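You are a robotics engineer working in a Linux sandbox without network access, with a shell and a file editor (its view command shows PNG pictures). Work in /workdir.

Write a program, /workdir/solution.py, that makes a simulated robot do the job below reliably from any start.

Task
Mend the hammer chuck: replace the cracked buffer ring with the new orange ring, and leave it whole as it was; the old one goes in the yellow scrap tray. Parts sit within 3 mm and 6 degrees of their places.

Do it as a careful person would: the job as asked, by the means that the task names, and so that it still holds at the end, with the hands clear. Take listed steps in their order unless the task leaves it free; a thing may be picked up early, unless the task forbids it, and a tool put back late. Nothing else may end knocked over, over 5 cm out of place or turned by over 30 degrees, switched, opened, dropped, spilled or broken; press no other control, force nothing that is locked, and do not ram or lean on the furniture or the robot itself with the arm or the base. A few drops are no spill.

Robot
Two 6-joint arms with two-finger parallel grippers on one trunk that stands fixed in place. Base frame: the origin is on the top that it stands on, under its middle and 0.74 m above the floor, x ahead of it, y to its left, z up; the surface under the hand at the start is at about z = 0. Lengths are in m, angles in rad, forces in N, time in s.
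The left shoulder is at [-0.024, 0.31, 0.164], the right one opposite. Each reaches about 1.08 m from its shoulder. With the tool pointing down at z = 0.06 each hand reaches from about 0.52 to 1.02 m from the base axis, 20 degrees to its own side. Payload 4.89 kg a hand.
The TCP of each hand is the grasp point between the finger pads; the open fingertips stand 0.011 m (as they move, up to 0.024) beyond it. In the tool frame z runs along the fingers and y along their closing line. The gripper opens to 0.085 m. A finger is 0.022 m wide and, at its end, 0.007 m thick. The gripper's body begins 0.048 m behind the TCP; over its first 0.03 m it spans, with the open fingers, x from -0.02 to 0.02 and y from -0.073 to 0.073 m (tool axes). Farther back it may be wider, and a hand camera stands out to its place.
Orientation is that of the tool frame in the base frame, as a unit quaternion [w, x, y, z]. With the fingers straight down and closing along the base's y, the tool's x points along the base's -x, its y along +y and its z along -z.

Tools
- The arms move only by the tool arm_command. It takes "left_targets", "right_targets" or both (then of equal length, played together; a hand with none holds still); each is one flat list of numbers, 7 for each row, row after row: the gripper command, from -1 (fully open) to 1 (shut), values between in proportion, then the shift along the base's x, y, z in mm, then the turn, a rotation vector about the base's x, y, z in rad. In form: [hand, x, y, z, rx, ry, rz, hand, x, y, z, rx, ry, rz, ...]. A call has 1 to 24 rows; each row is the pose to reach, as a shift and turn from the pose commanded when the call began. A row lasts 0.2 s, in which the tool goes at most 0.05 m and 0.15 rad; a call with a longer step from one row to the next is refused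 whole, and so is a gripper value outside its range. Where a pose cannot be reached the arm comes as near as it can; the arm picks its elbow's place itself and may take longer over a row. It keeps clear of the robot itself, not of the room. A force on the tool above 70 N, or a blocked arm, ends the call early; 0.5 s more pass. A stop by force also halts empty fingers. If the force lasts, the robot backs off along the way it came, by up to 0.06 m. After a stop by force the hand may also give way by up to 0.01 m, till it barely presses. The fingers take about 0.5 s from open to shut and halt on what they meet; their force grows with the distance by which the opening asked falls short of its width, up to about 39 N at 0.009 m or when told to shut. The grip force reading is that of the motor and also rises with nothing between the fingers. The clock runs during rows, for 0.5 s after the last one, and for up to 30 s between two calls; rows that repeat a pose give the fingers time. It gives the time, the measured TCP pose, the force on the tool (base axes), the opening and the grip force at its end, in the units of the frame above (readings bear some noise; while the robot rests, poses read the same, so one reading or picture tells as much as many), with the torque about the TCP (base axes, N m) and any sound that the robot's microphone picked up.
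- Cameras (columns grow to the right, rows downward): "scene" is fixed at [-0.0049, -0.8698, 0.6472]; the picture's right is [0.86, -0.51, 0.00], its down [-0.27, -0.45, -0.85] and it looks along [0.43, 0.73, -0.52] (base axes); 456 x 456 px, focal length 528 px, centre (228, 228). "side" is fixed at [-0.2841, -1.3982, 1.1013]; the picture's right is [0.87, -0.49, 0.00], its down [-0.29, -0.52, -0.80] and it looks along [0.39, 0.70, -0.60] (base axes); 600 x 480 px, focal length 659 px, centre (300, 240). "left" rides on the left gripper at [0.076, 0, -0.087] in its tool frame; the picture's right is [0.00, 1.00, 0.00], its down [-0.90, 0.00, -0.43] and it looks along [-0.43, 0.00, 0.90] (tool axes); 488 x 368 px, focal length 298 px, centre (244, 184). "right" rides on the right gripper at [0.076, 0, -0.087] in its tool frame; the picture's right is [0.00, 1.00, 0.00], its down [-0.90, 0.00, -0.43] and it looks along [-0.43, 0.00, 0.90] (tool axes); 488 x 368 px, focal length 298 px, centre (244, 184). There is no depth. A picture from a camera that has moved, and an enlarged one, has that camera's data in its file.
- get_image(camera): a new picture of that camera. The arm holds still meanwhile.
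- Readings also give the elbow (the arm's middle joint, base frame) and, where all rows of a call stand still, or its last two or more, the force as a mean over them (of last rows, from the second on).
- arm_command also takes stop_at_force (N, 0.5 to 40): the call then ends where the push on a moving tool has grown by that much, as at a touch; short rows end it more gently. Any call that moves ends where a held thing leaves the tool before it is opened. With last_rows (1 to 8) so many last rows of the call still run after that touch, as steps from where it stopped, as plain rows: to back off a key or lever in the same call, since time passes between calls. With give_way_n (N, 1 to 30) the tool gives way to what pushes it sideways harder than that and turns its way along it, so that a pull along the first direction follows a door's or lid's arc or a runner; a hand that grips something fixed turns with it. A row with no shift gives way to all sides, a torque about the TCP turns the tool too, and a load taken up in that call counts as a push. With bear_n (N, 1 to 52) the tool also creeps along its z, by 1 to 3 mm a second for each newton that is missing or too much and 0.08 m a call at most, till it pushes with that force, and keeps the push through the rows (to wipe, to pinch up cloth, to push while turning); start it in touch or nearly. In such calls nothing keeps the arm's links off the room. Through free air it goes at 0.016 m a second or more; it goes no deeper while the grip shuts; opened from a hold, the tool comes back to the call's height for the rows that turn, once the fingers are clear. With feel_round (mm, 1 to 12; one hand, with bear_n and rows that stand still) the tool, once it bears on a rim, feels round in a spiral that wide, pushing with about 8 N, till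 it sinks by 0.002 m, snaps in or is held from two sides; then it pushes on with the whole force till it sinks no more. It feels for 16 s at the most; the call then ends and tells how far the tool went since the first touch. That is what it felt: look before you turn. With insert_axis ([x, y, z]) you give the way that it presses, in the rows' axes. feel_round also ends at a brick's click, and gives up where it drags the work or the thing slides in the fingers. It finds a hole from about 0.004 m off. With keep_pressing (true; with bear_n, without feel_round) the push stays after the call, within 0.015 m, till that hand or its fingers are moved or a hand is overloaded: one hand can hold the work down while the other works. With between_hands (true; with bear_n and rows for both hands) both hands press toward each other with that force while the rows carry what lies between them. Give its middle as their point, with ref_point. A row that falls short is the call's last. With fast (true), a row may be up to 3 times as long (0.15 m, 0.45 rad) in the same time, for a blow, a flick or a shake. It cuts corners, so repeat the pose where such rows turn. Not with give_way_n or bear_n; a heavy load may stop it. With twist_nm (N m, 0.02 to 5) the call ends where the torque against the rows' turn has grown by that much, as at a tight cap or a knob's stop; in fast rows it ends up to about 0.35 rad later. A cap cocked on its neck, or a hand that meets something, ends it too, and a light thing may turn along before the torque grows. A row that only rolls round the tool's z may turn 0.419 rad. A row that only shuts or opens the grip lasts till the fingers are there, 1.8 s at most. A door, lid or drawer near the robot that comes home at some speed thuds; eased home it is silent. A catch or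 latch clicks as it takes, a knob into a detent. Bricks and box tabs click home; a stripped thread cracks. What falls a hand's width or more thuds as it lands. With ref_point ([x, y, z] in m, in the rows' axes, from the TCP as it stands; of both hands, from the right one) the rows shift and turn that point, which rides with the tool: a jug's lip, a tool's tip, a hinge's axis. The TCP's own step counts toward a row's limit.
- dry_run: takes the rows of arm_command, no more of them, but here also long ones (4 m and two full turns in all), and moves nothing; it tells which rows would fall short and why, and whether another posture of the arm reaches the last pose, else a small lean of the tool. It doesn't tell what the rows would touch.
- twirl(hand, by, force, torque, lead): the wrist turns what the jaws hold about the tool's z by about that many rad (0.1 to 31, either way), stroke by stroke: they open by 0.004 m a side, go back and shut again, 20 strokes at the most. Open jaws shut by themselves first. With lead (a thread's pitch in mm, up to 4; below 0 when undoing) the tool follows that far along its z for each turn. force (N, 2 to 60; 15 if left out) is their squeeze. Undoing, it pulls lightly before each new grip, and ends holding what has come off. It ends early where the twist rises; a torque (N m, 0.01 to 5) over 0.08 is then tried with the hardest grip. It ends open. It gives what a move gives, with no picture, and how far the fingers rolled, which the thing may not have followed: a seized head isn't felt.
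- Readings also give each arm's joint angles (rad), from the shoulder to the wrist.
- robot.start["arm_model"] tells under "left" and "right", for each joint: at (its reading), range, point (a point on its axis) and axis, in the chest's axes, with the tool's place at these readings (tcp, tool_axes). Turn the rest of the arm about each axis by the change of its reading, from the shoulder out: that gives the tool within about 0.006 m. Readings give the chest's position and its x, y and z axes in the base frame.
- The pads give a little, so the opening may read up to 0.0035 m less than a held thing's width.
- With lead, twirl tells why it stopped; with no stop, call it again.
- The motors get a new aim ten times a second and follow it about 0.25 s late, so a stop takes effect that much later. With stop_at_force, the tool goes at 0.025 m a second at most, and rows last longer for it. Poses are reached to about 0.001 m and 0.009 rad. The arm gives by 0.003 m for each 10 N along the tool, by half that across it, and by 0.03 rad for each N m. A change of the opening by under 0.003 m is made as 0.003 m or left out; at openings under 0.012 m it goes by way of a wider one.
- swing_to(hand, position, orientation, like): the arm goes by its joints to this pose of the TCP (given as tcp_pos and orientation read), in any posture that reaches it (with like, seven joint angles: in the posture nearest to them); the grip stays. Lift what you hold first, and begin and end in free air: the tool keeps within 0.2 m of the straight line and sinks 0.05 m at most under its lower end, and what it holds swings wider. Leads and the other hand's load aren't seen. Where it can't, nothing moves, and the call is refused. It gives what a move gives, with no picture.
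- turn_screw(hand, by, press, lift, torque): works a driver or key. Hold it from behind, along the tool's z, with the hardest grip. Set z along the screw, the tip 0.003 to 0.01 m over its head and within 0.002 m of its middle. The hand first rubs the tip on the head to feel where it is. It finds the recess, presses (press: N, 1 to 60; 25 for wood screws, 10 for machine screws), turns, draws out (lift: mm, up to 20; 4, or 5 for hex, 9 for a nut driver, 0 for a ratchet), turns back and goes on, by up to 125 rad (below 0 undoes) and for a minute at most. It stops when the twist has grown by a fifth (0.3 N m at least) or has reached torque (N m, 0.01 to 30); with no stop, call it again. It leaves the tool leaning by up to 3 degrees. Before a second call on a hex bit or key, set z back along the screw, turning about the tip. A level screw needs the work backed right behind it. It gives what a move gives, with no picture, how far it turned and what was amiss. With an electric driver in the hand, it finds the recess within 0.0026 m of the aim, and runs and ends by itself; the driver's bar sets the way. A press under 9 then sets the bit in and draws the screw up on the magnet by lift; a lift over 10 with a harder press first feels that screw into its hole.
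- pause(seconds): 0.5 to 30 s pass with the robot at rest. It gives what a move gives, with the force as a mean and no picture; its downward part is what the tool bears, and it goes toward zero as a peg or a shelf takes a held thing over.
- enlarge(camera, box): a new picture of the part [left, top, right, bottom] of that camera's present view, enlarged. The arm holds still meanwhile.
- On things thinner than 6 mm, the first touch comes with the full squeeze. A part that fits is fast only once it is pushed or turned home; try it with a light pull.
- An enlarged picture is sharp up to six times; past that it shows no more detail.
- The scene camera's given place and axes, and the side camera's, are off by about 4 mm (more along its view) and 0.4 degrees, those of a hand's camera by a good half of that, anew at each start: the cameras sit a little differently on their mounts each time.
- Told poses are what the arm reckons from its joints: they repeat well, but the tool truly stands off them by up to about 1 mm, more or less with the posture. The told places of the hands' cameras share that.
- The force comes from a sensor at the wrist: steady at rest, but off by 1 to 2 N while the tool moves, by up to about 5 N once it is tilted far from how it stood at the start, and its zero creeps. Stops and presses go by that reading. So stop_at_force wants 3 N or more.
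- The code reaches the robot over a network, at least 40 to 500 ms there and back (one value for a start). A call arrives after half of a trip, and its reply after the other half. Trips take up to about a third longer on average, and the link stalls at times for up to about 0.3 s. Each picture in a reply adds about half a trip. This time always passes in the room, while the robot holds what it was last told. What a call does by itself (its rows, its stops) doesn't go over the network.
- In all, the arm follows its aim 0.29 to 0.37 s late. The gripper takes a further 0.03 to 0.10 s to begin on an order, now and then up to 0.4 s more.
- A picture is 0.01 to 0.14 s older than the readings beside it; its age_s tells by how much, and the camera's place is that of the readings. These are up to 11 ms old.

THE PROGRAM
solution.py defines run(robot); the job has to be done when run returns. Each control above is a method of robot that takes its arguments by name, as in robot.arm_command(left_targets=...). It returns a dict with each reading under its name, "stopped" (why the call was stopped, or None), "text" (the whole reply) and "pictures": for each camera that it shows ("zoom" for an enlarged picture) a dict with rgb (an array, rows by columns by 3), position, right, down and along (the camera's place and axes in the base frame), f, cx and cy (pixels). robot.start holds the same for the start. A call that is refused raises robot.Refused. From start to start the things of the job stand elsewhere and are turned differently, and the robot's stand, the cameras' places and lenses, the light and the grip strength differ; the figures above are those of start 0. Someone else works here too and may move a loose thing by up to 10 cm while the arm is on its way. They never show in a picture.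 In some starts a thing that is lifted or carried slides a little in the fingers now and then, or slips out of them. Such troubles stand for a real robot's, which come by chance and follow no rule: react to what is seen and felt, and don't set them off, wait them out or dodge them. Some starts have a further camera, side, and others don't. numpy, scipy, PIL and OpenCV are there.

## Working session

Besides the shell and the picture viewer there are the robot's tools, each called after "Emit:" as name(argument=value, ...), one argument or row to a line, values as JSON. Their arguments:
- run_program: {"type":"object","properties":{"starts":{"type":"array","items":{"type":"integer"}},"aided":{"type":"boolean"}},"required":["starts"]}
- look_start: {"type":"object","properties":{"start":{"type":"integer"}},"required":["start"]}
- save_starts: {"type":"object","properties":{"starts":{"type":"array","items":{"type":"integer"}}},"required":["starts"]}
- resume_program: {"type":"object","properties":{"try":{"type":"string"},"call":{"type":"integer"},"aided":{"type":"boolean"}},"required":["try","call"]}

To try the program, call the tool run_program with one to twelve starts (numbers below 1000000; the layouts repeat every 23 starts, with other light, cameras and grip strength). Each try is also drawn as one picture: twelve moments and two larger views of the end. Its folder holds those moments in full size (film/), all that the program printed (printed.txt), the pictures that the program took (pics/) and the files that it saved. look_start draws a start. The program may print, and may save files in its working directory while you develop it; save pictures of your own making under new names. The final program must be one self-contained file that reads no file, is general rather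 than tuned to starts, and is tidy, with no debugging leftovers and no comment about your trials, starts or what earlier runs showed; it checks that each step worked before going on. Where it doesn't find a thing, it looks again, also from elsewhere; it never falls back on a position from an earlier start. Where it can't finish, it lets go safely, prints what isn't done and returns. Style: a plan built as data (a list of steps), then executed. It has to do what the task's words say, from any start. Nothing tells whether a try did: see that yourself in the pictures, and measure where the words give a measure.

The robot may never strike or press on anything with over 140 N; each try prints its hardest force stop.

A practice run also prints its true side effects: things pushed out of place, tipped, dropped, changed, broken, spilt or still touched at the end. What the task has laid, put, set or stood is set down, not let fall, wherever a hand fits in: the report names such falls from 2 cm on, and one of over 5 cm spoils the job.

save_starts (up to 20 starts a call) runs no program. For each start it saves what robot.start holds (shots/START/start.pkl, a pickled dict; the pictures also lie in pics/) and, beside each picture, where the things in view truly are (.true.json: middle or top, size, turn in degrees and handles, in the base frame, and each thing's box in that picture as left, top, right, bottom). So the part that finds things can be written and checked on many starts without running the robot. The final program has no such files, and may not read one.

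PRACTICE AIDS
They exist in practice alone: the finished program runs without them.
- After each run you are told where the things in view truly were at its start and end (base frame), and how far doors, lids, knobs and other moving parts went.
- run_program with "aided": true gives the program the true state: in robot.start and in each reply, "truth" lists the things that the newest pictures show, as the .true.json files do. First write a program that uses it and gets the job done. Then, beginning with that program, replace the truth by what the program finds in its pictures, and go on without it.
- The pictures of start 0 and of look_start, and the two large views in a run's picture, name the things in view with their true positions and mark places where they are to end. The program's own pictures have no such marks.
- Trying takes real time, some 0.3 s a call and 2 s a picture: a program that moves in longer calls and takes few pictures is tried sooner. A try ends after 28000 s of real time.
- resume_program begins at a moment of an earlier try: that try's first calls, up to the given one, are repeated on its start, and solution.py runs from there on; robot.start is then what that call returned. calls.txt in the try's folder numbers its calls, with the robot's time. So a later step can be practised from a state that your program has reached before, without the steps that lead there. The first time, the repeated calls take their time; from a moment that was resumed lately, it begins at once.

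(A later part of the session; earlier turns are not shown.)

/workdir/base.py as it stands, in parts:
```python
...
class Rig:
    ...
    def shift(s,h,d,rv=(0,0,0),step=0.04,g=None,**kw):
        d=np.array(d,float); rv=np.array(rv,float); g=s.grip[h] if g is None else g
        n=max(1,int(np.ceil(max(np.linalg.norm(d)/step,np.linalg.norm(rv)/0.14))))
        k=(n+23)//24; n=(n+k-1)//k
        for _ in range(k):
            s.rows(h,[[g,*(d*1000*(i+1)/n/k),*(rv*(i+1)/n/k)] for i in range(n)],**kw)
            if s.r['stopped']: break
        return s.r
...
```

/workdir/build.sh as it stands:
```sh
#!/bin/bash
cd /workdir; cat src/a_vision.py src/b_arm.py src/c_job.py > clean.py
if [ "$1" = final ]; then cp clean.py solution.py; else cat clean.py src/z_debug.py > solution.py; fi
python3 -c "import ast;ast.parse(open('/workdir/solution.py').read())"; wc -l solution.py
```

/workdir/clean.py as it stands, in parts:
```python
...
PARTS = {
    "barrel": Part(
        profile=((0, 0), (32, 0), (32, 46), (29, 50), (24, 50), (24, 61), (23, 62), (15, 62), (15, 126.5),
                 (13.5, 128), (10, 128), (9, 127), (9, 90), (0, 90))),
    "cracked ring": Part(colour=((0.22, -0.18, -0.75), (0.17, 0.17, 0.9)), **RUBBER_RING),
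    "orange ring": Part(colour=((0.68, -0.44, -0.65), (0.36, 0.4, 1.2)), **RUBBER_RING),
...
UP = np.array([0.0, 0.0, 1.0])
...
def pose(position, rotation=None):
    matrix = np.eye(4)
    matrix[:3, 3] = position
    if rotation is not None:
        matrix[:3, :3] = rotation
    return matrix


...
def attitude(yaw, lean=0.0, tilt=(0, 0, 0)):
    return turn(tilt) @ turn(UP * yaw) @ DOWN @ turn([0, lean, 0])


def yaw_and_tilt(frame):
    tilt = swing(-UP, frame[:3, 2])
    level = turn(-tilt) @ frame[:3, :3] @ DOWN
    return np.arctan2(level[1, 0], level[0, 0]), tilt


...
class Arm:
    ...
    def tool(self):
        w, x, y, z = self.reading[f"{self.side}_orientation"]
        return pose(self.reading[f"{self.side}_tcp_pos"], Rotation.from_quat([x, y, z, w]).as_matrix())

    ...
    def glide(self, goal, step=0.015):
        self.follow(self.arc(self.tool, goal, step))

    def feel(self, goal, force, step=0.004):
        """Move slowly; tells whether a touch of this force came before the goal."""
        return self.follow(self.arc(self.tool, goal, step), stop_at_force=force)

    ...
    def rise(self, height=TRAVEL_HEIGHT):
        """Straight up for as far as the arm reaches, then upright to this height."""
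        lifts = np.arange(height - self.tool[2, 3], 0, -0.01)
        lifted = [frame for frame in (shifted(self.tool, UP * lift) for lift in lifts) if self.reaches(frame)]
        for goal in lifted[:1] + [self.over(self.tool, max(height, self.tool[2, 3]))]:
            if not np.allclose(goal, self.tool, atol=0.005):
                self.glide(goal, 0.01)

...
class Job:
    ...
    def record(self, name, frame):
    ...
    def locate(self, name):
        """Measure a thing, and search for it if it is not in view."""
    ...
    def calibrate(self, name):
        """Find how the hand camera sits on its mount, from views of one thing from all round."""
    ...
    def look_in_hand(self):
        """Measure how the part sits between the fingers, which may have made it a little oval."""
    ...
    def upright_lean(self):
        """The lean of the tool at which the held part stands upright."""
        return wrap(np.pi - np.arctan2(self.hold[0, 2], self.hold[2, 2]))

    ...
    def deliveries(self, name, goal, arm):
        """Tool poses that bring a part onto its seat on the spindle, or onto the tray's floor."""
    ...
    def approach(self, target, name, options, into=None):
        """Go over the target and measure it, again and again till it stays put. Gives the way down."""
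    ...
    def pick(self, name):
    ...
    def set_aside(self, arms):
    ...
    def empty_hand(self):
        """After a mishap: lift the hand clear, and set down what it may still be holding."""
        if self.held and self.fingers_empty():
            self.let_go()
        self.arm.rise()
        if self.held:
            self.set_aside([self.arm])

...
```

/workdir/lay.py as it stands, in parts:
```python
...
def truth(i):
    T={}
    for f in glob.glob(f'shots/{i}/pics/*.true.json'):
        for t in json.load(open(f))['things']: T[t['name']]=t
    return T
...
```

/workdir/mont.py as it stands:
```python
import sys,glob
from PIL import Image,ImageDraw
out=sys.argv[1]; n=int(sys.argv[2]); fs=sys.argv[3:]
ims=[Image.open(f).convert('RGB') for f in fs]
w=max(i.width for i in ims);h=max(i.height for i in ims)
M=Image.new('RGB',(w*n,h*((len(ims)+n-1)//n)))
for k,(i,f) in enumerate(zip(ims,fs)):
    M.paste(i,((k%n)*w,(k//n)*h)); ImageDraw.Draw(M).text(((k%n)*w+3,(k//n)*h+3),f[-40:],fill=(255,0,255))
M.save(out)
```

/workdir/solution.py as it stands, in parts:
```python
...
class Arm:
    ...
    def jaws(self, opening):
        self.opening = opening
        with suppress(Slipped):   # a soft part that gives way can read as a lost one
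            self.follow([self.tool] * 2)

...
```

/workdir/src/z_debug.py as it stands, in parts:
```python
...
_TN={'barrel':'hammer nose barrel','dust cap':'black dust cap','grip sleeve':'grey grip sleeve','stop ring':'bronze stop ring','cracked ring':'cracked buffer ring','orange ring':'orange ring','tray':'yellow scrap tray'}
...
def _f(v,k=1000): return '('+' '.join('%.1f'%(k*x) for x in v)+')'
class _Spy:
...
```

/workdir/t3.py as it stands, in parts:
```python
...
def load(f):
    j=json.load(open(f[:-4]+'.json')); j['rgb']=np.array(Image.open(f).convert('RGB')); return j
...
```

```bash
cd /workdir && sed -n 1,40p runs/010_start2/solution.py | cut -c1-260; ls *.py; sed -n 124,128p runs/013_start5/calls.txt
```

```text
import numpy as np, json
from scipy.spatial.transform import Rotation as Rot
def down(yaw):
    return Rot.from_euler('z',yaw)*Rot.from_quat([0,1,0,0])
class Rig:
    def __init__(s,robot):
        s.robot=robot; s.r=robot.start; s.grip={h:(-1.0 if s.r[h+'_grip_width']>0.08 else 1.0) for h in('left','right')}
    def pos(s,h): return np.array(s.r[h+'_tcp_pos'])
    def rot(s,h):
        q=s.r[h+'_orientation']; return Rot.from_quat([q[1],q[2],q[3],q[0]])
    def show(s,h,tag=''):
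        r=s.r; print(f"{tag} t={r['clock']} pos={r[h+'_tcp_pos']} q={r[h+'_orientation']} F={r[h+'_force']} T={r[h+'_torque']} w={r[h+'_grip_width']} gf={r[h+'_grip_force']} stop={str(r['stopped'])[:70]}", [l[:150] for l in r['text'].split('\n') if not l.start
    def rows(s,h,rows,**kw):
        s.r=s.robot.arm_command(**{h+'_targets':[float(x) for row in rows for x in row]},**kw); s.grip[h]=rows[-1][0]; return s.r
    def shift(s,h,d,rv=(0,0,0),step=0.04,g=None,**kw):
        d=np.array(d,float); rv=np.array(rv,float); g=s.grip[h] if g is None else g
        n=max(1,int(np.ceil(max(np.linalg.norm(d)/step,np.linalg.norm(rv)/0.14))))
        k=(n+23)//24; n=(n+k-1)//k
        for _ in range(k):
            s.rows(h,[[g,*(d*1000*(i+1)/n/k),*(rv*(i+1)/n/k)] for i in range(n)],**kw)
            if s.r['stopped']: break
        return s.r
    def go(s,h,p,R=None,**kw):
        rv=(R*s.rot(h).inv()).as_rotvec() if R is not None else np.zeros(3)
        return s.shift(h,np.array(p)-s.pos(h),rv,**kw)
    def jaws(s,h,w,n=2):
        g=float(np.clip(1-2*w/0.085,-1,1)); return s.rows(h,[[g,0,0,0,0,0,0]]*n)
    def truth(s,r=None):
        r=r or s.r
        return {t['name']:t for t in r.get('truth',[])}
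    def tell(s,r=None):
        for n,t in s.truth(r).items():
            if any(k in n for k in('barrel','ring','sleeve','cap','washer','collar')) and 'gear' not in n and 'bearing' not in n and 'capac' not in n: print('   ',{k:v for k,v in t.items() if k!='box'})
def zoomat(robot,cam,P,half):
    pic=robot.get_image(camera=cam)['pictures'][cam]
    d=np.array(P)-pic['position']; z=d@pic['along']; u=pic['cx']+pic['f']*(d@pic['right'])/z; v=pic['cy']+pic['f']*(d@pic['down'])/z; s=pic['f']*half/z
    H,W=pic['rgb'].shape[:2]
    return robot.enlarge(camera=cam,box=[int(max(0,u-s)),int(max(0,v-s)),int(min(W,u+s)),int(min(H,v+s))])
N=dict(barrel='hammer nose barrel',cap='black dust cap',sleeve='grey grip sleeve',stop='bronze stop ring',old='cracked buffer ring',new='orange ring',tray='yellow scrap tray')
SEAT=dict(cap=.108,sleeve=.058,stop=.076,old=.062,new=.062); H=dict(cap=.024,sleeve=.05,stop=.009,old=.014,new=.014)
base.py
body.py
clean.py
ed.py
fitprof.py
lay.py
mont.py
prof.py
rep.py
solution.py
t1.py
t2.py
t3.py
t4.py
t5.py
124 181.3 s arm_command
125 186.6 s arm_command
126 188.4 s arm_command
127 189.9 s arm_command
128 195.2 s arm_command
```

```bash
cd /workdir && sed -n 1,40p runs/010_start2/solution.py > rig.py && cat > exp.py <<'EOF'
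def run(robot):
    g=Rig(robot); h='right'; g.grip[h]=1-2*0.062/0.085
    def T(k):
        t=g.truth().get(N[k]); return t and (t['centre'],t['tilt'])
    def st(tag): r=g.r; print(tag,'z%.1f'%(1000*g.pos(h)[2]),'F',r[h+'_force'],'w%.1f gf%.1f'%(1000*r[h+'_grip_width'],r[h+'_grip_force']),(r['stopped'] or '')[:60],T('old'),T('barrel'))
    robot.get_image(camera=h)
    p0=g.pos(h)
    for ask in (0.0468,0.0464,0.046,0.0455,0.045,0.044):
        g.go(h,p0); g.jaws(h,ask,3); st('ask %.1f'%(1000*ask))
        robot.enlarge(camera=h,box=[164,130,324,290])
        g.shift(h,[0,0,0.006],step=0.001,stop_at_force=12); st('  up6')
        g.shift(h,[0,0,0.024],step=0.004,stop_at_force=12); st('  up30')
        g.shift(h,[0,0,p0[2]-g.pos(h)[2]],step=0.004,stop_at_force=12); st('  down')
        g.jaws(h,0.062,2); st('  open')
EOF
cat rig.py exp.py > solution.py
```

```text
(no output)
```

Emit:
resume_program(
  try="013_start5",
  call=126,
  aided=true,
)

```text
start 5: the program ran to its end; ended at 248 s after 43 calls; force stops 0; side effects: none; picture: runs/014_start5/film.png
truly, at the start (base frame, m): hammer nose barrel middle [0.429, -0.356, 0.064], turned -142.0 degrees; orange ring middle [0.261, -0.429, 0.007], turned 131.0 degrees; grey grip sleeve middle [0.429, -0.356, 0.083], turned -142.0 degrees; black dust cap middle [0.429, -0.356, 0.12], turned -142.0 degrees; scrap tray top [0.471, -0.52, 0.004], turned -90.0 degrees; upper drill shell middle [0.392, -0.032, 0.012], turned -90.0 degrees; hammer chuck leaflet middle [0.643, -0.387, 0.133], turned -89.0 degrees; yellow scrap tray middle [0.471, -0.52, 0.015], turned -90.0 degrees; drill battery middle [0.259, 0.015, 0.024], turned -90.0 degrees; grey terminal block middle [0.491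, 0.065, 0.015], turned -90.0 degrees; green control board middle [0.491, 0.125, 0.016], turned -90.0 degrees; lower drill shell middle [0.337, 0.166, 0.018], turned -90.0 degrees; gearbox end cover middle [0.503, -0.75, 0.008], turned -90.0 degrees; blue capacitor middle [0.491, 0.18, 0.015], turned -90.0 degrees; short bronze ring gear middle [0.416, -0.75, 0.007], turned -90.0 degrees; cordless drill leaflet middle [0.637, 0.195, 0.133], turned -90.0 degrees
truly, at the end (base frame, m): hammer nose barrel middle [0.428, -0.356, 0.064], turned -142.0 degrees; orange ring middle [0.261, -0.429, 0.007], turned 131.0 degrees; bronze stop ring middle [0.35, -0.454, 0.005], turned -143.0 degrees; grey grip sleeve middle [0.431, -0.221, 0.025], turned -157.0 degrees; black dust cap middle [0.345, -0.262, 0.012], turned 173.0 degrees; cracked buffer ring middle [0.428, -0.356, 0.069], turned -142.0 degrees; scrap tray top [0.471, -0.52, 0.004], turned -90.0 degrees; yellow scrap tray middle [0.471, -0.52, 0.015], turned -90.0 degrees; hammer chuck leaflet middle [0.643, -0.387, 0.133], turned -89.0 degrees; upper drill shell middle [0.392, -0.032, 0.012], turned -90.0 degrees; drill motor middle [0.494, 0.26, 0.018], turned -90.0 degrees; cordless drill leaflet middle [0.637, 0.195, 0.133], turned -90.0 degrees; blue capacitor middle [0.491, 0.18, 0.015], turned -90.0 degrees; lower drill shell middle [0.337, 0.166, 0.018], turned -90.0 degrees; green control board middle [0.491, 0.125, 0.016], turned -90.0 degrees; grey terminal block middle [0.491, 0.065, 0.015], turned -90.0 degrees
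9], 0) ([0.428, -0.356, 0.064], 0)
  up6 z92.0 F [0.0, -0.4, -0.4] w47.6 gf3.2  ([0.428, -0.356, 0.075], 0) ([0.428, -0.356, 0.064], 0)
  up30 z115.6 F [-0.3, -0.3, -0.8] w47.6 gf2.4  ([0.428, -0.356, 0.099], 0) ([0.428, -0.356, 0.064], 0)
  down z86.2 F [-0.4, -0.3, 0.2] w47.6 gf3.3  ([0.428, -0.356, 0.069], 0) ([0.428, -0.356, 0.064], 0)
  open z86.1 F [-0.2, -0.4, 0.4] w62.4 gf0.0  ([0.428, -0.356, 0.069], 0) ([0.428, -0.356, 0.064], 0)
ask 46.0 z85.3 F [-0.4, -0.6, 0.1] w47.6 gf5.9  ([0.428, -0.356, 0.069], 0) ([0.428, -0.356, 0.064], 0)
  up6 z91.3 F [0.9, -0.8, -0.3] w47.6 gf6.5  ([0.428, -0.356, 0.075], 0) ([0.428, -0.356, 0.064], 0)
  up30 z115.7 F [0.0, -0.6, -0.9] w47.6 gf6.7  ([0.428, -0.356, 0.099], 0) ([0.428, -0.356, 0.064], 0)
  down z85.7 F [-0.6, -0.2, -0.2] w47.6 gf6.6  ([0.428, -0.356, 0.069], 0) ([0.428, -0.356, 0.064], 0)
  open z85.7 F [-0.5, -0.4, 0.0] w62.4 gf0.1  ([0.428, -0.356, 0.069], 0) ([0.428, -0.356, 0.064], 0)
ask 45.5 z85.5 F [0.0, -0.6, -0.3] w47.6 gf6.5  ([0.428, -0.356, 0.069], 0) ([0.428, -0.356, 0.064], 0)
  up6 z90.6 F [-0.1, -0.1, -0.3] w47.6 gf6.3  ([0.428, -0.356, 0.074], 0) ([0.428, -0.356, 0.064], 0)
  up30 z115.4 F [-0.1, 0.0, -0.8] w47.6 gf6.5  ([0.428, -0.356, 0.099], 0) ([0.428, -0.356, 0.064], 0)
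  down z85.6 F [0.2, -0.5, 0.4] w47.6 gf6.3  ([0.428, -0.356, 0.069], 0) ([0.428, -0.356, 0.064], 0)
  open z85.6 F [0.0, -0.4, 0.5] w62.4 gf0.1  ([0.428, -0.356, 0.069], 0) ([0.428, -0.356, 0.064], 0)
ask 45.0 z85.5 F [-0.6, -0.9, -0.2] w47.6 gf9.7  ([0.428, -0.356, 0.069], 0) ([0.428, -0.356, 0.064], 0)
  up6 z90.6 F [-0.2, 0.0, -0.7] w47.6 gf9.3  ([0.428, -0.356, 0.074], 0) ([0.428, -0.356, 0.064], 0)
  up30 z115.3 F [0.3, -0.7, -1.1] w47.6 gf9.2  ([0.428, -0.356, 0.099], 0) ([0.428, -0.356, 0.064], 0)
  down z85.8 F [-0.3, -0.6, 0.1] w47.6 gf9.9  ([0.428, -0.356, 0.069], 0) ([0.428, -0.356, 0.064], 0)
  open z85.8 F [-0.2, -0.7, 0.2] w61.9 gf0.0  ([0.428, -0.356, 0.069], 0) ([0.428, -0.356, 0.064], 0)
ask 44.0 z85.8 F [0.2, -0.7, -0.2] w47.6 gf12.8  ([0.428, -0.356, 0.069], 0) ([0.428, -0.356, 0.064], 0)
  up6 z91.2 F [-0.8, -0.1, -0.9] w47.6 gf12.9  ([0.428, -0.356, 0.074], 0) ([0.428, -0.356, 0.064], 0)
  up30 z115.5 F [-0.3, -0.3, -1.0] w47.6 gf12.5  ([0.428, -0.356, 0.099], 0) ([0.428, -0.356, 0.064], 0)
  down z85.8 F [-0.1, -0.7, -0.2] w47.6 gf12.7  ([0.428, -0.356, 0.069], 0) ([0.428, -0.356, 0.064], 0)
  open z85.8 F [0.2, -0.5, -0.4] w61.9 gf0.2  ([0.428, -0.356, 0.069], 0) ([0.428, -0.356, 0.064], 0)
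```

```bash
cd /workdir && cat > exp.py <<'EOF'
def run(robot):
    g=Rig(robot); h='right'; g.grip[h]=1-2*0.062/0.085
    out=open('out.txt','w')
    def T(k):
        t=g.truth().get(N[k]); return t and (t['centre'],t['tilt'])
    def st(tag): r=g.r; print(tag,'z%.1f'%(1000*g.pos(h)[2]),'F',r[h+'_force'],'w%.1f gf%.1f'%(1000*r[h+'_grip_width'],r[h+'_grip_force']),(r['stopped'] or '')[28:60],T('old'),T('barrel')[0],file=out,flush=True)
    robot.get_image(camera=h)
    p0=g.pos(h)
    for ask in (0.046,0.045,0.044,0.042):
        g.go(h,p0); g.jaws(h,ask,3); st('ask %.1f'%(1000*ask))
        for off in ((0,0),(0.0012,0),(0,0.0012),(-0.0012,-0.0012)):
            g.go(h,p0+[0,0,0.078],step=0.004,stop_at_force=12); st('  up')
            if off==(0,0): robot.enlarge(camera=h,box=[164,130,324,290])
            g.go(h,p0+[*off,0.074]); 
            g.shift(h,[0,0,-0.074],step=0.004,stop_at_force=8); st('  down %s'%(off,))
        g.go(h,p0,step=0.004,stop_at_force=12)
        g.jaws(h,0.062,2); st('  open')
EOF
cat rig.py exp.py > solution.py
```

```text
(no output)
```

Emit:
resume_program(
  try="013_start5",
  call=126,
  aided=true,
)

```text
start 5: the program ran to its end; ended at 324 s after 69 calls; force stops 0; side effects: none; picture: runs/015_start5/film.png
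truly, at the start (base frame, m): hammer nose barrel middle [0.429, -0.356, 0.064], turned -142.0 degrees; orange ring middle [0.261, -0.429, 0.007], turned 131.0 degrees; grey grip sleeve middle [0.429, -0.356, 0.083], turned -142.0 degrees; black dust cap middle [0.429, -0.356, 0.12], turned -142.0 degrees; scrap tray top [0.471, -0.52, 0.004], turned -90.0 degrees; upper drill shell middle [0.392, -0.032, 0.012], turned -90.0 degrees; hammer chuck leaflet middle [0.643, -0.387, 0.133], turned -89.0 degrees; yellow scrap tray middle [0.471, -0.52, 0.015], turned -90.0 degrees; drill battery middle [0.259, 0.015, 0.024], turned -90.0 degrees; grey terminal block middle [0.491, 0.065, 0.015], turned -90.0 degrees; green control board middle [0.491, 0.125, 0.016], turned -90.0 degrees; lower drill shell middle [0.337, 0.166, 0.018], turned -90.0 degrees; gearbox end cover middle [0.503, -0.75, 0.008], turned -90.0 degrees; blue capacitor middle [0.491, 0.18, 0.015], turned -90.0 degrees; short bronze ring gear middle [0.416, -0.75, 0.007], turned -90.0 degrees; cordless drill leaflet middle [0.637, 0.195, 0.133], turned -90.0 degrees
truly, at the end (base frame, m): hammer nose barrel middle [0.422, -0.356, 0.064], turned -143.0 degrees; orange ring middle [0.261, -0.429, 0.007], turned 131.0 degrees; bronze stop ring middle [0.35, -0.454, 0.005], turned -143.0 degrees; grey grip sleeve middle [0.431, -0.221, 0.025], turned -157.0 degrees; black dust cap middle [0.345, -0.262, 0.012], turned 173.0 degrees; cracked buffer ring middle [0.449, -0.43, 0.007], turned 125.0 degrees; scrap tray top [0.471, -0.52, 0.004], turned -90.0 degrees; yellow scrap tray middle [0.471, -0.52, 0.015], turned -90.0 degrees; hammer chuck leaflet middle [0.643, -0.387, 0.133], turned -89.0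 degrees; upper drill shell middle [0.392, -0.032, 0.012], turned -90.0 degrees; drill motor middle [0.494, 0.26, 0.018], turned -90.0 degrees; cordless drill leaflet middle [0.637, 0.195, 0.133], turned -90.0 degrees; blue capacitor middle [0.491, 0.18, 0.015], turned -90.0 degrees; lower drill shell middle [0.337, 0.166, 0.018], turned -90.0 degrees; green control board middle [0.491, 0.125, 0.016], turned -90.0 degrees; grey terminal block middle [0.491, 0.065, 0.015], turned -90.0 degrees
```

```bash
cd /workdir && cat runs/015_start5/out.txt; ls runs/015_start5/pics | tail -6
```

```text
ask 46.0 z84.8 F [0.6, -0.9, -0.1] w47.6 gf4.6  ([0.428, -0.356, 0.069], 0) [0.429, -0.356, 0.064]
  up z164.4 F [0.0, 0.1, -0.4] w45.9 gf0.5  ([0.427, -0.356, 0.146], 3) [0.428, -0.356, 0.064]
  down (0, 0) z86.7 F [-1.9, -0.2, 4.8] w47.6 gf5.0  ([0.428, -0.356, 0.069], 0) [0.428, -0.356, 0.064]
  up z162.2 F [-0.1, -0.1, -0.9] w46.5 gf1.3  ([0.428, -0.356, 0.142], 2) [0.428, -0.356, 0.064]
  down (0.0012, 0) z144.4 F [-1.4, 1.7, 1.0] w47.3 gf4.3 ): the held thing left the tool; ([0.429, -0.356, 0.127], 9) [0.428, -0.356, 0.064]
  up z163.4 F [-0.4, -0.7, -1.2] w46.5 gf0.9  ([0.427, -0.356, 0.144], 8) [0.428, -0.356, 0.064]
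  down (0, 0.0012) z140.0 F [-0.2, -0.6, 0.0] w46.8 gf2.9 ): the force on the tool changed ([0.428, -0.355, 0.131], 13) [0.428, -0.356, 0.064]
  up z164.2 F [-0.1, -0.2, -1.4] w46.5 gf0.8  ([0.428, -0.355, 0.152], 16) [0.428, -0.356, 0.064]
  down (-0.0012, -0.0012) z128.1 F [-0.3, -0.4, -0.8] w47.3 gf3.1 d): the force on the tool change ([0.426, -0.358, 0.132], 23) [0.428, -0.356, 0.064]
  open z113.3 F [-0.1, -0.7, -0.4] w61.9 gf0.1  ([0.426, -0.359, 0.128], 23) [0.428, -0.356, 0.064]
ask 45.0 z91.6 F [-1.5, 3.4, 16.4] w62.4 gf19.7  ([0.427, -0.358, 0.127], 19) [0.428, -0.356, 0.064]
  up z103.7 F [-0.9, -0.1, 0.1] w49.3 gf8.6 ): the held thing left the tool; ([0.426, -0.358, 0.128], 17) [0.427, -0.356, 0.064]
  down (0, 0) z108.7 F [-1.1, 0.0, -1.5] w45.6 gf3.9 d): the force on the tool change ([0.426, -0.358, 0.132], 12) [0.427, -0.356, 0.064]
  up z120.5 F [-0.6, -0.6, -0.7] w44.5 gf0.8 ): the held thing left the tool; ([0.426, -0.358, 0.142], 12) [0.427, -0.356, 0.064]
  down (0.0012, 0) z108.8 F [-0.6, -0.7, 0.0] w45.1 gf2.6 d): the force on the tool change ([0.428, -0.358, 0.131], 13) [0.427, -0.356, 0.064]
  up z164.2 F [-0.2, -0.6, -0.8] w44.5 gf0.9  ([0.427, -0.358, 0.186], 13) [0.427, -0.356, 0.064]
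  down (0, 0.0012) z106.5 F [0.0, -0.9, -0.3] w45.9 gf5.0 d): the force on the tool change ([0.427, -0.357, 0.128], 9) [0.427, -0.356, 0.064]
  up z163.7 F [-0.3, -0.5, -0.8] w44.5 gf0.4  ([0.426, -0.358, 0.184], 9) [0.427, -0.356, 0.064]
  down (-0.0012, -0.0012) z105.7 F [-0.3, -2.2, 0.3] w46.8 gf5.8 d): the force on the tool change ([0.426, -0.359, 0.129], 23) [0.427, -0.356, 0.064]
  open z104.8 F [-0.2, -0.4, -0.5] w62.4 gf0.0  ([0.426, -0.359, 0.128], 22) [0.427, -0.356, 0.064]
ask 44.0 z90.8 F [-1.1, 3.1, 15.1] w62.7 gf18.1  ([0.426, -0.358, 0.127], 17) [0.427, -0.356, 0.064]
  up z101.3 F [-0.7, -0.2, -0.9] w50.1 gf17.9 ): the held thing left the tool; ([0.426, -0.358, 0.127], 16) [0.427, -0.356, 0.064]
  down (0, 0) z107.9 F [0.1, -0.5, -0.3] w46.8 gf5.5 d): the force on the tool change ([0.427, -0.358, 0.131], 17) [0.426, -0.356, 0.064]
  up z130.0 F [-0.3, -0.4, -0.2] w45.6 gf1.7 ): the held thing left the tool; ([0.427, -0.358, 0.137], 11) [0.426, -0.356, 0.064]
  down (0.0012, 0) z115.1 F [3.5, -2.3, -0.5] w46.5 gf7.4 d): the force on the tool change ([0.428, -0.358, 0.131], 26) [0.425, -0.356, 0.064]
  up z131.0 F [0.2, -1.1, -0.3] w43.7 gf0.0 ): the held thing left the tool; ([0.426, -0.359, 0.13], 25) [0.424, -0.355, 0.064]
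  down (0, 0.0012) z125.6 F [2.8, -1.8, -1.6] w47.9 gf12.0 d): the force on the tool change ([0.426, -0.357, 0.131], 25) [0.424, -0.355, 0.064]
  up z149.4 F [-0.1, -0.7, -1.0] w45.1 gf2.5 ): the held thing left the tool; ([0.425, -0.358, 0.136], 20) [0.423, -0.355, 0.064]
  down (-0.0012, -0.0012) z134.1 F [2.9, -1.5, -1.8] w44.8 gf2.5 ): the force on the tool changed ([0.426, -0.361, 0.129], 43) [0.422, -0.355, 0.064]
  open z90.0 F [0.0, -0.9, -0.2] w62.4 gf0.1  ([0.437, -0.378, 0.085], 100) [0.42, -0.355, 0.064]
ask 42.0 z86.1 F [-4.1, 0.1, 2.4] w45.6 gf8.7  ([0.434, -0.378, 0.086], 90) [0.422, -0.356, 0.064]
  up z163.2 F [-0.3, -0.4, -0.5] w42.3 gf0.0  ([0.449, -0.43, 0.007], 180) [0.422, -0.356, 0.064]
  down (0, 0) z92.4 F [-1.9, 0.3, -0.7] w42.8 gf1.1 d): the force on the tool change ([0.449, -0.43, 0.007], 180) [0.422, -0.356, 0.064]
  up z163.9 F [-0.3, -1.0, -0.5] w42.3 gf0.1  ([0.449, -0.43, 0.007], 180) [0.422, -0.356, 0.064]
  down (0.0012, 0) z146.9 F [-0.2, -0.8, -0.1] w42.3 gf0.1 ): the force on the tool changed ([0.449, -0.43, 0.007], 180) [0.422, -0.356, 0.064]
  up z163.9 F [-0.2, -0.4, -0.6] w42.3 gf0.0  ([0.449, -0.43, 0.007], 180) [0.422, -0.356, 0.064]
  down (0, 0.0012) z92.3 F [-0.2, -1.1, -0.1] w42.3 gf0.1 d): the force on the tool change ([0.449, -0.43, 0.007], 180) [0.422, -0.356, 0.064]
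  up z164.2 F [0.1, -0.6, -0.8] w42.3 gf0.0  ([0.449, -0.43, 0.007], 180) [0.422, -0.356, 0.064]
  down (-0.0012, -0.0012) z90.8 F [-2.7, 0.0, -0.7] w42.8 gf0.7 d): the force on the tool change ([0.449, -0.43, 0.007], 180) [0.422, -0.356, 0.064]
  open z88.7 F [-0.2, -0.1, -0.2] w62.7 gf0.0  ([0.449, -0.43, 0.007], 180) [0.422, -0.356, 0.064]
178_zoom.json
178_zoom.png
197_zoom.json
197_zoom.png
216_zoom.json
216_zoom.png
```

```bash
cd /workdir && python3 mont.py /tmp/m.png 3 runs/015_start5/pics/1[0-9][0-9]_zoom.png && ls runs/015_start5/pics | grep zoom.png | tail -5
```

```text
158_zoom.png
178_zoom.png
197_zoom.png
216_zoom.png
```

```bash
cd /workdir && python3 mont.py /tmp/m.png 3 runs/015_start5/pics/158_zoom.png runs/015_start5/pics/178_zoom.png runs/015_start5/pics/197_zoom.png; python3 -c "
from PIL import Image; print(Image.open('/tmp/m.png').size)"
```

```text
(1464, 368)
```

View /tmp/m.png

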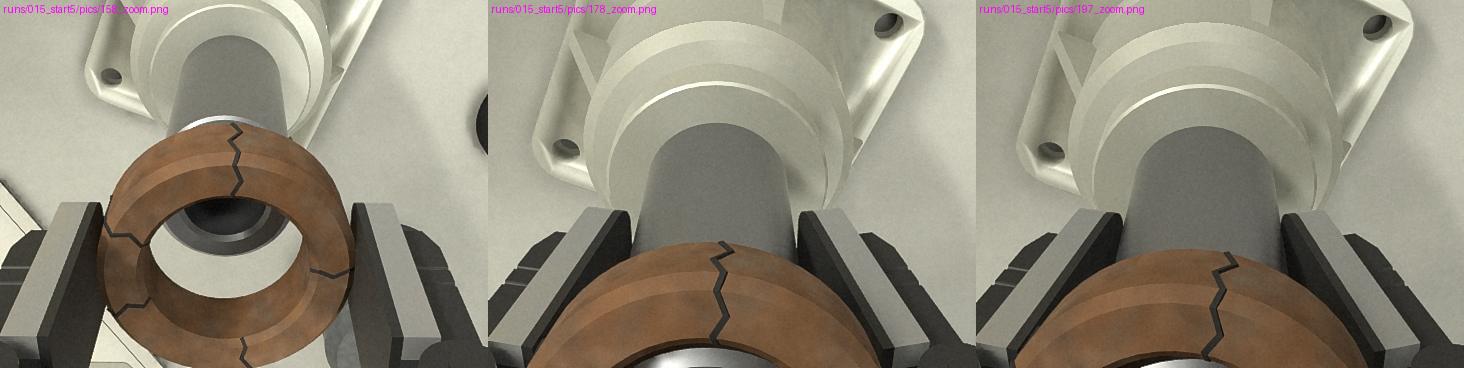

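```bash
cd /workdir && cat > exp.py <<'EOF'
def run(robot):
    g=Rig(robot); h='right'; g.grip[h]=1-2*0.062/0.085
    out=open('out.txt','w')
    def T(k):
        t=g.truth().get(N[k]); return t and (t['centre'],t['tilt'])
    def st(tag): r=g.r; print(tag,np.round(1000*g.pos(h),1),'F',r[h+'_force'],'w%.1f gf%.1f'%(1000*r[h+'_grip_width'],r[h+'_grip_force']),(r['stopped'] or '')[28:60],T('old'),T('barrel')[0],file=out,flush=True)
    robot.get_image(camera=h)
    p0=g.pos(h)
    g.jaws(h,0.042,3); st('ask 42')
    g.go(h,p0+[0,0,0.045],step=0.004,stop_at_force=12); st('  up45')
    g.go(h,p0+[0,0,0.085],step=0.004,stop_at_force=12); st('  up85')
    for ask in (0.039,0.036,0.033,0.028,0.02,0):
        g.jaws(h,ask,3); st('ask %.1f'%(1000*ask)); robot.enlarge(camera=h,box=[164,130,324,290])
    g.jaws(h,0.0465,3); st('ask 46.5');robot.enlarge(camera=h,box=[164,130,324,290])
    # how well are small moves followed
    g.shift(h,[0,0,0.02])
    q=g.pos(h)
    for i in range(4): g.jaws(h,0.0465,1); print('still',np.round(1000*(g.pos(h)-q),1),file=out)
    for i in range(6): g.shift(h,[0,0,-0.003],step=0.001); print('down3',np.round(1000*(g.pos(h)-q),1),file=out)
    for i in range(6): g.shift(h,[0,0,0.003],step=0.001,stop_at_force=10); print('up3 saf',np.round(1000*(g.pos(h)-q),1),file=out)
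    for i in range(6): g.shift(h,[0.0003,0,0],step=0.001); print('x.3',np.round(1000*(g.pos(h)-q),1),file=out)
    for i in range(4): g.shift(h,[0,0,0.02*(-1)**i],step=0.004); print('z20',np.round(1000*(g.pos(h)-q),1),file=out)
    print(g.r['text'],file=out); out.close()
EOF
cat rig.py exp.py > solution.py
```

```text
(no output)
```

Emit:
resume_program(
  try="013_start5",
  call=126,
  aided=true,
)

```text
start 5: the program ran to its end; ended at 238 s after 45 calls; force stops 0; side effects: none; picture: runs/016_start5/film.png
truly, at the start (base frame, m): hammer nose barrel middle [0.429, -0.356, 0.064], turned -142.0 degrees; orange ring middle [0.261, -0.429, 0.007], turned 131.0 degrees; grey grip sleeve middle [0.429, -0.356, 0.083], turned -142.0 degrees; black dust cap middle [0.429, -0.356, 0.12], turned -142.0 degrees; scrap tray top [0.471, -0.52, 0.004], turned -90.0 degrees; upper drill shell middle [0.392, -0.032, 0.012], turned -90.0 degrees; hammer chuck leaflet middle [0.643, -0.387, 0.133], turned -89.0 degrees; yellow scrap tray middle [0.471, -0.52, 0.015], turned -90.0 degrees; drill battery middle [0.259, 0.015, 0.024], turned -90.0 degrees; grey terminal block middle [0.491, 0.065, 0.015], turned -90.0 degrees; green control board middle [0.491, 0.125, 0.016], turned -90.0 degrees; lower drill shell middle [0.337, 0.166, 0.018], turned -90.0 degrees; gearbox end cover middle [0.503, -0.75, 0.008], turned -90.0 degrees; blue capacitor middle [0.491, 0.18, 0.015], turned -90.0 degrees; short bronze ring gear middle [0.416, -0.75, 0.007], turned -90.0 degrees; cordless drill leaflet middle [0.637, 0.195, 0.133], turned -90.0 degrees
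truly, at the end (base frame, m): hammer nose barrel middle [0.427, -0.356, 0.064], turned -143.0 degrees; orange ring middle [0.261, -0.429, 0.007], turned 131.0 degrees; bronze stop ring middle [0.35, -0.454, 0.005], turned -143.0 degrees; grey grip sleeve middle [0.431, -0.221, 0.025], turned -157.0 degrees; black dust cap middle [0.345, -0.262, 0.012], turned 173.0 degrees; cracked buffer ring middle [0.426, -0.356, 0.069], turned -144.0 degrees; scrap tray top [0.471, -0.52, 0.004], turned -90.0 degrees; hammer chuck leaflet middle [0.643, -0.387, 0.133], turned -89.0 degrees; yellow scrap tray middle [0.471, -0.52, 0.015], turned -90.0 degrees; upper drill shell middle [0.392, -0.032, 0.012], turned -90.0 degrees; drill motor middle [0.494, 0.26, 0.018], turned -90.0 degrees; cordless drill leaflet middle [0.637, 0.195, 0.133], turned -90.0 degrees; blue capacitor middle [0.491, 0.18, 0.015], turned -90.0 degrees; lower drill shell middle [0.337, 0.166, 0.018], turned -90.0 degrees; green control board middle [0.491, 0.125, 0.016], turned -90.0 degrees; grey terminal block middle [0.491, 0.065, 0.015], turned -90.0 degrees
```

```bash
cd /workdir && cut -c1-200 runs/016_start5/out.txt | grep -v "^left\|truth" ; python3 mont.py /tmp/m.png 4 $(ls runs/016_start5/pics/*_zoom.png | tail -7)
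```

```text
ask 42 [ 428.2 -356.1   84.9] F [0.3, -0.4, 0.5] w47.6 gf19.3  ([0.428, -0.356, 0.069], 0) [0.429, -0.356, 0.064]
  up45 [ 427.4 -355.9  130.9] F [-0.2, -0.2, -0.9] w47.6 gf19.3  ([0.428, -0.356, 0.115], 0) [0.428, -0.356, 0.064]
  up85 [ 426.5 -355.5  147. ] F [-3.7, 0.1, 6.3] w41.7 gf23.7 ): the force on the tool changed ([0.427, -0.355, 0.134], 0) [0.426, -0.356, 0.064]
ask 39.0 [ 426.8 -355.4  146.5] F [-4.6, 0.4, 3.7] w42.0 gf9.5  ([0.427, -0.355, 0.134], 0) [0.426, -0.356, 0.064]
ask 36.0 [ 426.7 -355.4  146.6] F [-1.1, -0.3, 3.1] w41.7 gf21.6  ([0.427, -0.355, 0.134], 0) [0.426, -0.356, 0.064]
ask 33.0 [ 426.8 -355.4  146.7] F [-4.9, 0.5, 4.8] w41.7 gf31.1  ([0.427, -0.356, 0.134], 0) [0.427, -0.356, 0.064]
ask 28.0 [ 426.8 -355.4  146.7] F [-5.4, 0.4, 4.8] w41.2 gf30.8  ([0.427, -0.356, 0.134], 0) [0.427, -0.356, 0.064]
ask 20.0 [ 426.8 -355.4  146.7] F [-4.3, -0.1, 4.4] w41.2 gf30.6  ([0.427, -0.356, 0.134], 0) [0.427, -0.356, 0.064]
ask 0.0 [ 426.8 -355.4  146.7] F [-3.6, 0.3, 3.0] w41.7 gf31.4  ([0.427, -0.356, 0.134], 0) [0.427, -0.356, 0.064]
ask 46.5 [ 426.7 -355.5  146.7] F [0.2, -0.6, 0.1] w46.5 gf0.1  ([0.426, -0.356, 0.069], 0) [0.427, -0.356, 0.064]
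still [ 0.1 -0.1 -0.1]
still [ 0.1 -0.1 -0.1]
still [ 0.1 -0.1 -0.1]
still [ 0.1 -0.1 -0.1]
down3 [ 0.1 -0.2 -2.5]
down3 [ 0.4 -0.2 -5.7]
down3 [ 0.4 -0.1 -9.1]
down3 [  0.3  -0.1 -12. ]
down3 [  0.5  -0.2 -14.9]
down3 [  0.3   0.1 -18.2]
up3 saf [  0.3  -0.2 -14.9]
up3 saf [ -0.1  -0.1 -11.9]
up3 saf [ 0.1 -0.1 -8.8]
up3 saf [ 0.4 -0.2 -5.6]
up3 saf [ 0.4 -0.2 -3.5]
up3 saf [ 0.3  0.1 -0.5]
x.3 [ 1.  -0.3 -0.3]
x.3 [ 1.  -0.3 -0.3]
x.3 [ 1.  -0.3 -0.3]
x.3 [ 1.  -0.3 -0.3]
x.3 [ 2.2 -0.6 -0.4]
x.3 [ 2.2 -0.6 -0.4]
z20 [ 2.  -0.6 19.9]
z20 [ 2.4 -0.4 -0.1]
z20 [ 2.  -0.6 20.1]
z20 [ 2.5 -0.5  0. ]
clock: 238.2
right_tcp_pos: [0.4292, -0.3559, 0.1657]
right_orientation: [-0.002, -0.5, 0.866, 0.002]
right_force: [0.1, -0.5, 0.2]
right_torque: [0.08, -0.01, 0.02]
right_grip_width: 0.0465
right_grip_force: 0.0
right_joint angles: [-0.194, -0.244, 0.0, 2.258, 2.009, 1.571, -1.243]
right_elbow: [-0.0399, -0.3931, 0.5763]
right joints allow a turn about the tool's z of: [4.189, -1.745]
chest position: [0.0001, 0.0, 0.1639]
chest axes: [[1.0, 0.0, 0.0], [0.0, 1.0, 0.0], [0.0, 0.0, 1.0]]
```

View /tmp/m.png

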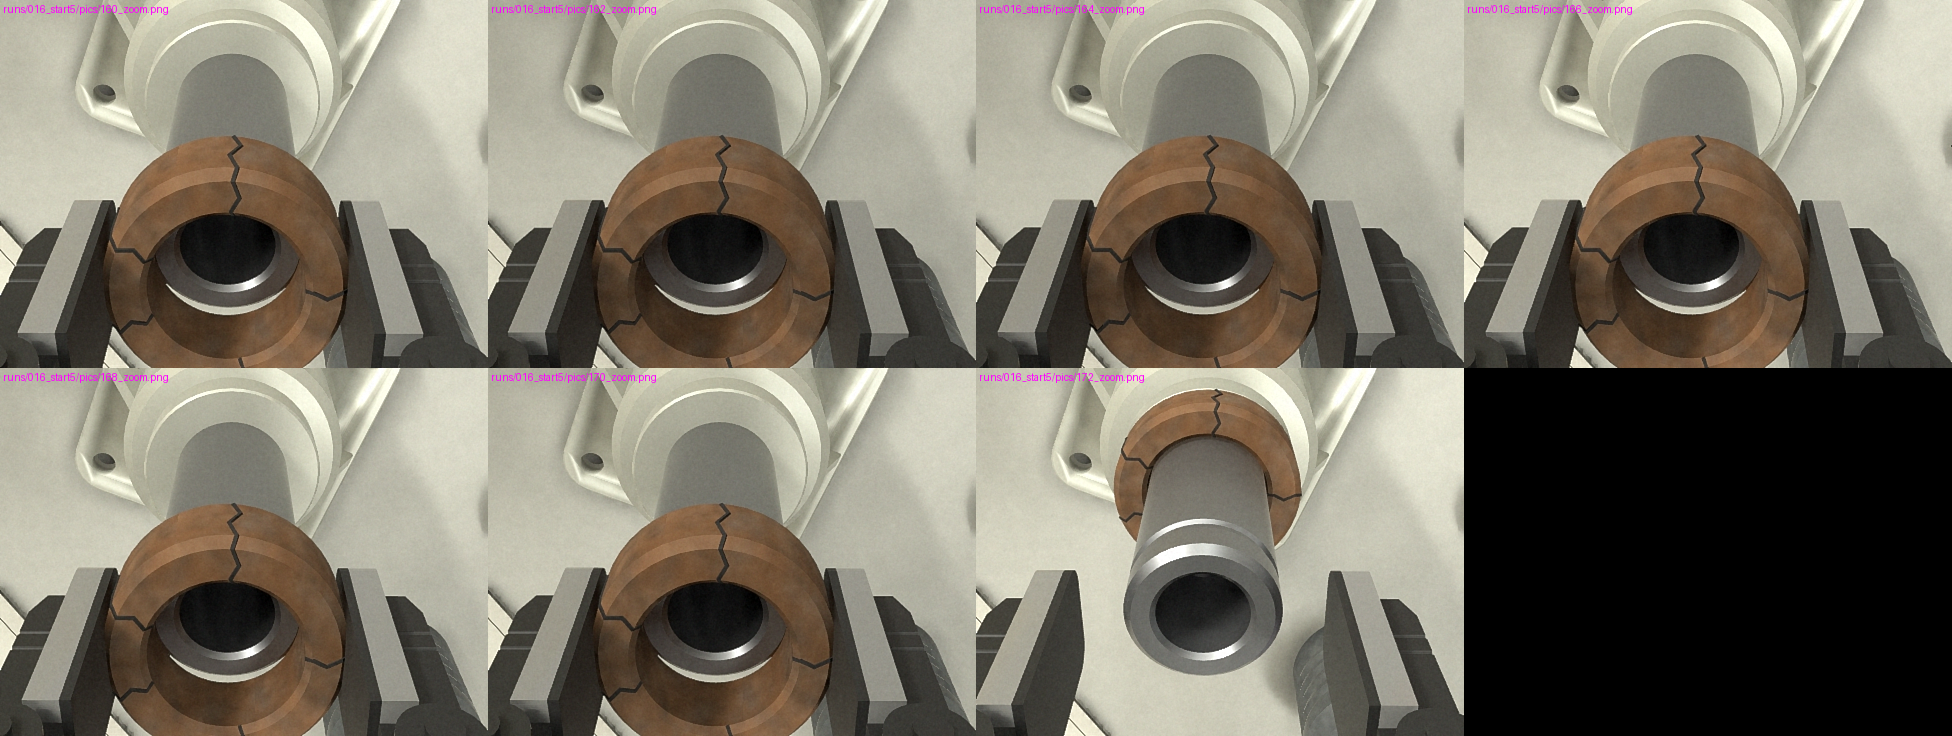

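```bash
cd /workdir && ./build.sh >/dev/null && cat > exp.py <<'EOF'
import pickle, dataclasses
def mkjob(robot,start,side):
    spy=_Spy(robot); now=robot.start
    spy.start=pickle.load(open('/workdir/shots/%d/start.pkl'%start,'rb'))
    job=Job(spy)
    for a in job.arms: a.reading=now
    job.arm=[a for a in job.arms if a.side==side][0]; job.parked=[a for a in job.arms if a is not job.arm]
    job.arm.opening=job.arm.width
    return job
def run(robot):
    job=mkjob(robot,5,'right'); arm=job.arm; name='orange ring'
    job.stack=['barrel']; job.record('barrel',pose([.428,-.356,0])); job.record(name,pose([.345,-.17,0]))
    out=open('out.txt','w')
    def P(*a): print(*a,file=out,flush=True)
    job.calibrate('barrel')
    for ask in (0.0468,0.0455,0.044):
        PARTS[name]=dataclasses.replace(PARTS[name],grip=ask); part=PARTS[name]
        if job.held: job.set_aside([arm])
        for off in ((0,0),(1.2,0),(-1.2,0),(0,1.2),(0,-1.2),(2,0)):
          try:
            if job.held and (abs(job.upright_lean())>0.15 or not 0.017<job.hold[2,3]<0.0265): job.set_aside([arm])
            if not job.held: job.locate(name); job.pick(name)
            hover,_,low=job.approach('barrel',name,lambda: job.deliveries(name,'spindle',arm),'barrel')
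            job.look_in_hand()
            R=attitude(yaw_and_tilt(low)[0],job.upright_lean()); foot=R@job.hold[:3,3]
            at=lambda h: pose(job.where['barrel'][:3,3]+UP*h-foot+R[:,:2]@off/1000,R)
            before='hold %s lean %.1f w%.1f gf%.1f'%(_f(job.hold[:3,3]),np.degrees(job.upright_lean()),1000*arm.width,arm.reading['right_grip_force'])
            arm.glide(at(0.16)); arm.glide(at(0.134))
            try: arm.feel(at(0.119),6,0.002)
            except Slipped: P('   (left the tool)')
            t=_T[_TN[name]]; e=R.T@(arm.tool[:3,3]-at(0.119)[:3,3])
            P('ask %.1f'%(1000*ask),off,before,'-> err',_f(e),'w%.1f gf%.1f'%(1000*arm.width,arm.reading['right_grip_force']),'z',t['centre'][2],'tilt',t['tilt'])
            try: arm.glide(at(0.134),0.003)
            except Slipped: P('   (left the tool on the way up)')
            arm.rise(); job.look_in_hand()
          except Trouble as e:
            P('TROUBLE',e)
            try: job.empty_hand()
            except Trouble as e: P('TROUBLE2',e); return
EOF
cat clean.py src/z_debug.py exp.py > solution.py
```

```text
(no output)
```

Emit:
resume_program(
  try="013_start5",
  call=214,
  aided=true,
)

```text
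start 5: the program ran to its end; ended at 548 s after 239 calls; force stops 0; side effects: none; picture: runs/017_start5/film.png
truly, at the start (base frame, m): hammer nose barrel middle [0.429, -0.356, 0.064], turned -142.0 degrees; orange ring middle [0.261, -0.429, 0.007], turned 131.0 degrees; grey grip sleeve middle [0.429, -0.356, 0.083], turned -142.0 degrees; black dust cap middle [0.429, -0.356, 0.12], turned -142.0 degrees; scrap tray top [0.471, -0.52, 0.004], turned -90.0 degrees; upper drill shell middle [0.392, -0.032, 0.012], turned -90.0 degrees; hammer chuck leaflet middle [0.643, -0.387, 0.133], turned -89.0 degrees; yellow scrap tray middle [0.471, -0.52, 0.015], turned -90.0 degrees; drill battery middle [0.259, 0.015, 0.024], turned -90.0 degrees; grey terminal block middle [0.491, 0.065, 0.015], turned -90.0 degrees; green control board middle [0.491, 0.125, 0.016], turned -90.0 degrees; lower drill shell middle [0.337, 0.166, 0.018], turned -90.0 degrees; gearbox end cover middle [0.503, -0.75, 0.008], turned -90.0 degrees; blue capacitor middle [0.491, 0.18, 0.015], turned -90.0 degrees; short bronze ring gear middle [0.416, -0.75, 0.007], turned -90.0 degrees; cordless drill leaflet middle [0.637, 0.195, 0.133], turned -90.0 degrees
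truly, at the end (base frame, m): hammer nose barrel middle [0.428, -0.356, 0.064], turned -142.0 degrees; orange ring middle [0.429, -0.356, 0.069], turned 129.0 degrees; bronze stop ring middle [0.35, -0.454, 0.005], turned -143.0 degrees; grey grip sleeve middle [0.431, -0.221, 0.025], turned -157.0 degrees; black dust cap middle [0.345, -0.262, 0.012], turned 173.0 degrees; cracked buffer ring middle [0.471, -0.519, 0.011], turned 113.0 degrees; scrap tray top [0.471, -0.52, 0.004], turned -90.0 degrees; upper drill shell middle [0.392, -0.032, 0.012], turned -90.0 degrees; drill battery middle [0.259, 0.015, 0.024], turned -90.0 degrees; grey terminal block middle [0.491, 0.065, 0.015], turned -90.0 degrees; drill motor middle [0.494, 0.26, 0.018], turned -90.0 degrees; cordless drill leaflet middle [0.637, 0.195, 0.133], turned -90.0 degrees; lower drill shell middle [0.337, 0.166, 0.018], turned -90.0 degrees; blue capacitor middle [0.491, 0.18, 0.015], turned -90.0 degrees; green control board middle [0.491, 0.125, 0.016], turned -90.0 degrees; hammer chuck leaflet middle [0.643, -0.387, 0.133], turned -89.0 degrees
```

```bash
cd /workdir && cat runs/017_start5/out.txt; tail -3 runs/017_start5/printed.txt
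```

```text
ask 46.8 (0, 0) hold (0.5 0.0 22.4) lean -1.0 w47.6 gf0.5 -> err (0.0 0.1 -0.6) w47.6 gf0.8 z 0.126 tilt 4
ask 46.8 (1.2, 0) hold (1.5 0.1 22.8) lean -4.2 w47.6 gf0.8 -> err (0.1 -0.4 -0.5) w47.6 gf0.7 z 0.126 tilt 8
ask 46.8 (-1.2, 0) hold (0.2 0.5 25.9) lean 1.4 w47.6 gf0.3 -> err (0.1 -0.3 -0.8) w47.6 gf0.1 z 0.126 tilt 10
TROUBLE it is not between the fingers
TROUBLE the right hand finds no way to get there
TROUBLE the right hand finds no way to get there
TROUBLE the right hand finds no way to get there
TROUBLE the right hand finds no way to get there
TROUBLE the right hand finds no way to get there
TROUBLE the right hand finds no way to get there
TROUBLE the right hand finds no way to get there
TROUBLE the right hand finds no way to get there
TROUBLE the right hand finds no way to get there
TROUBLE the right hand finds no way to get there
TROUBLE the right hand finds no way to get there
TROUBLE the right hand finds no way to get there
TROUBLE the right hand finds no way to get there
TROUBLE the right hand finds no way to get there
TROUBLE the right hand finds no way to get there
```

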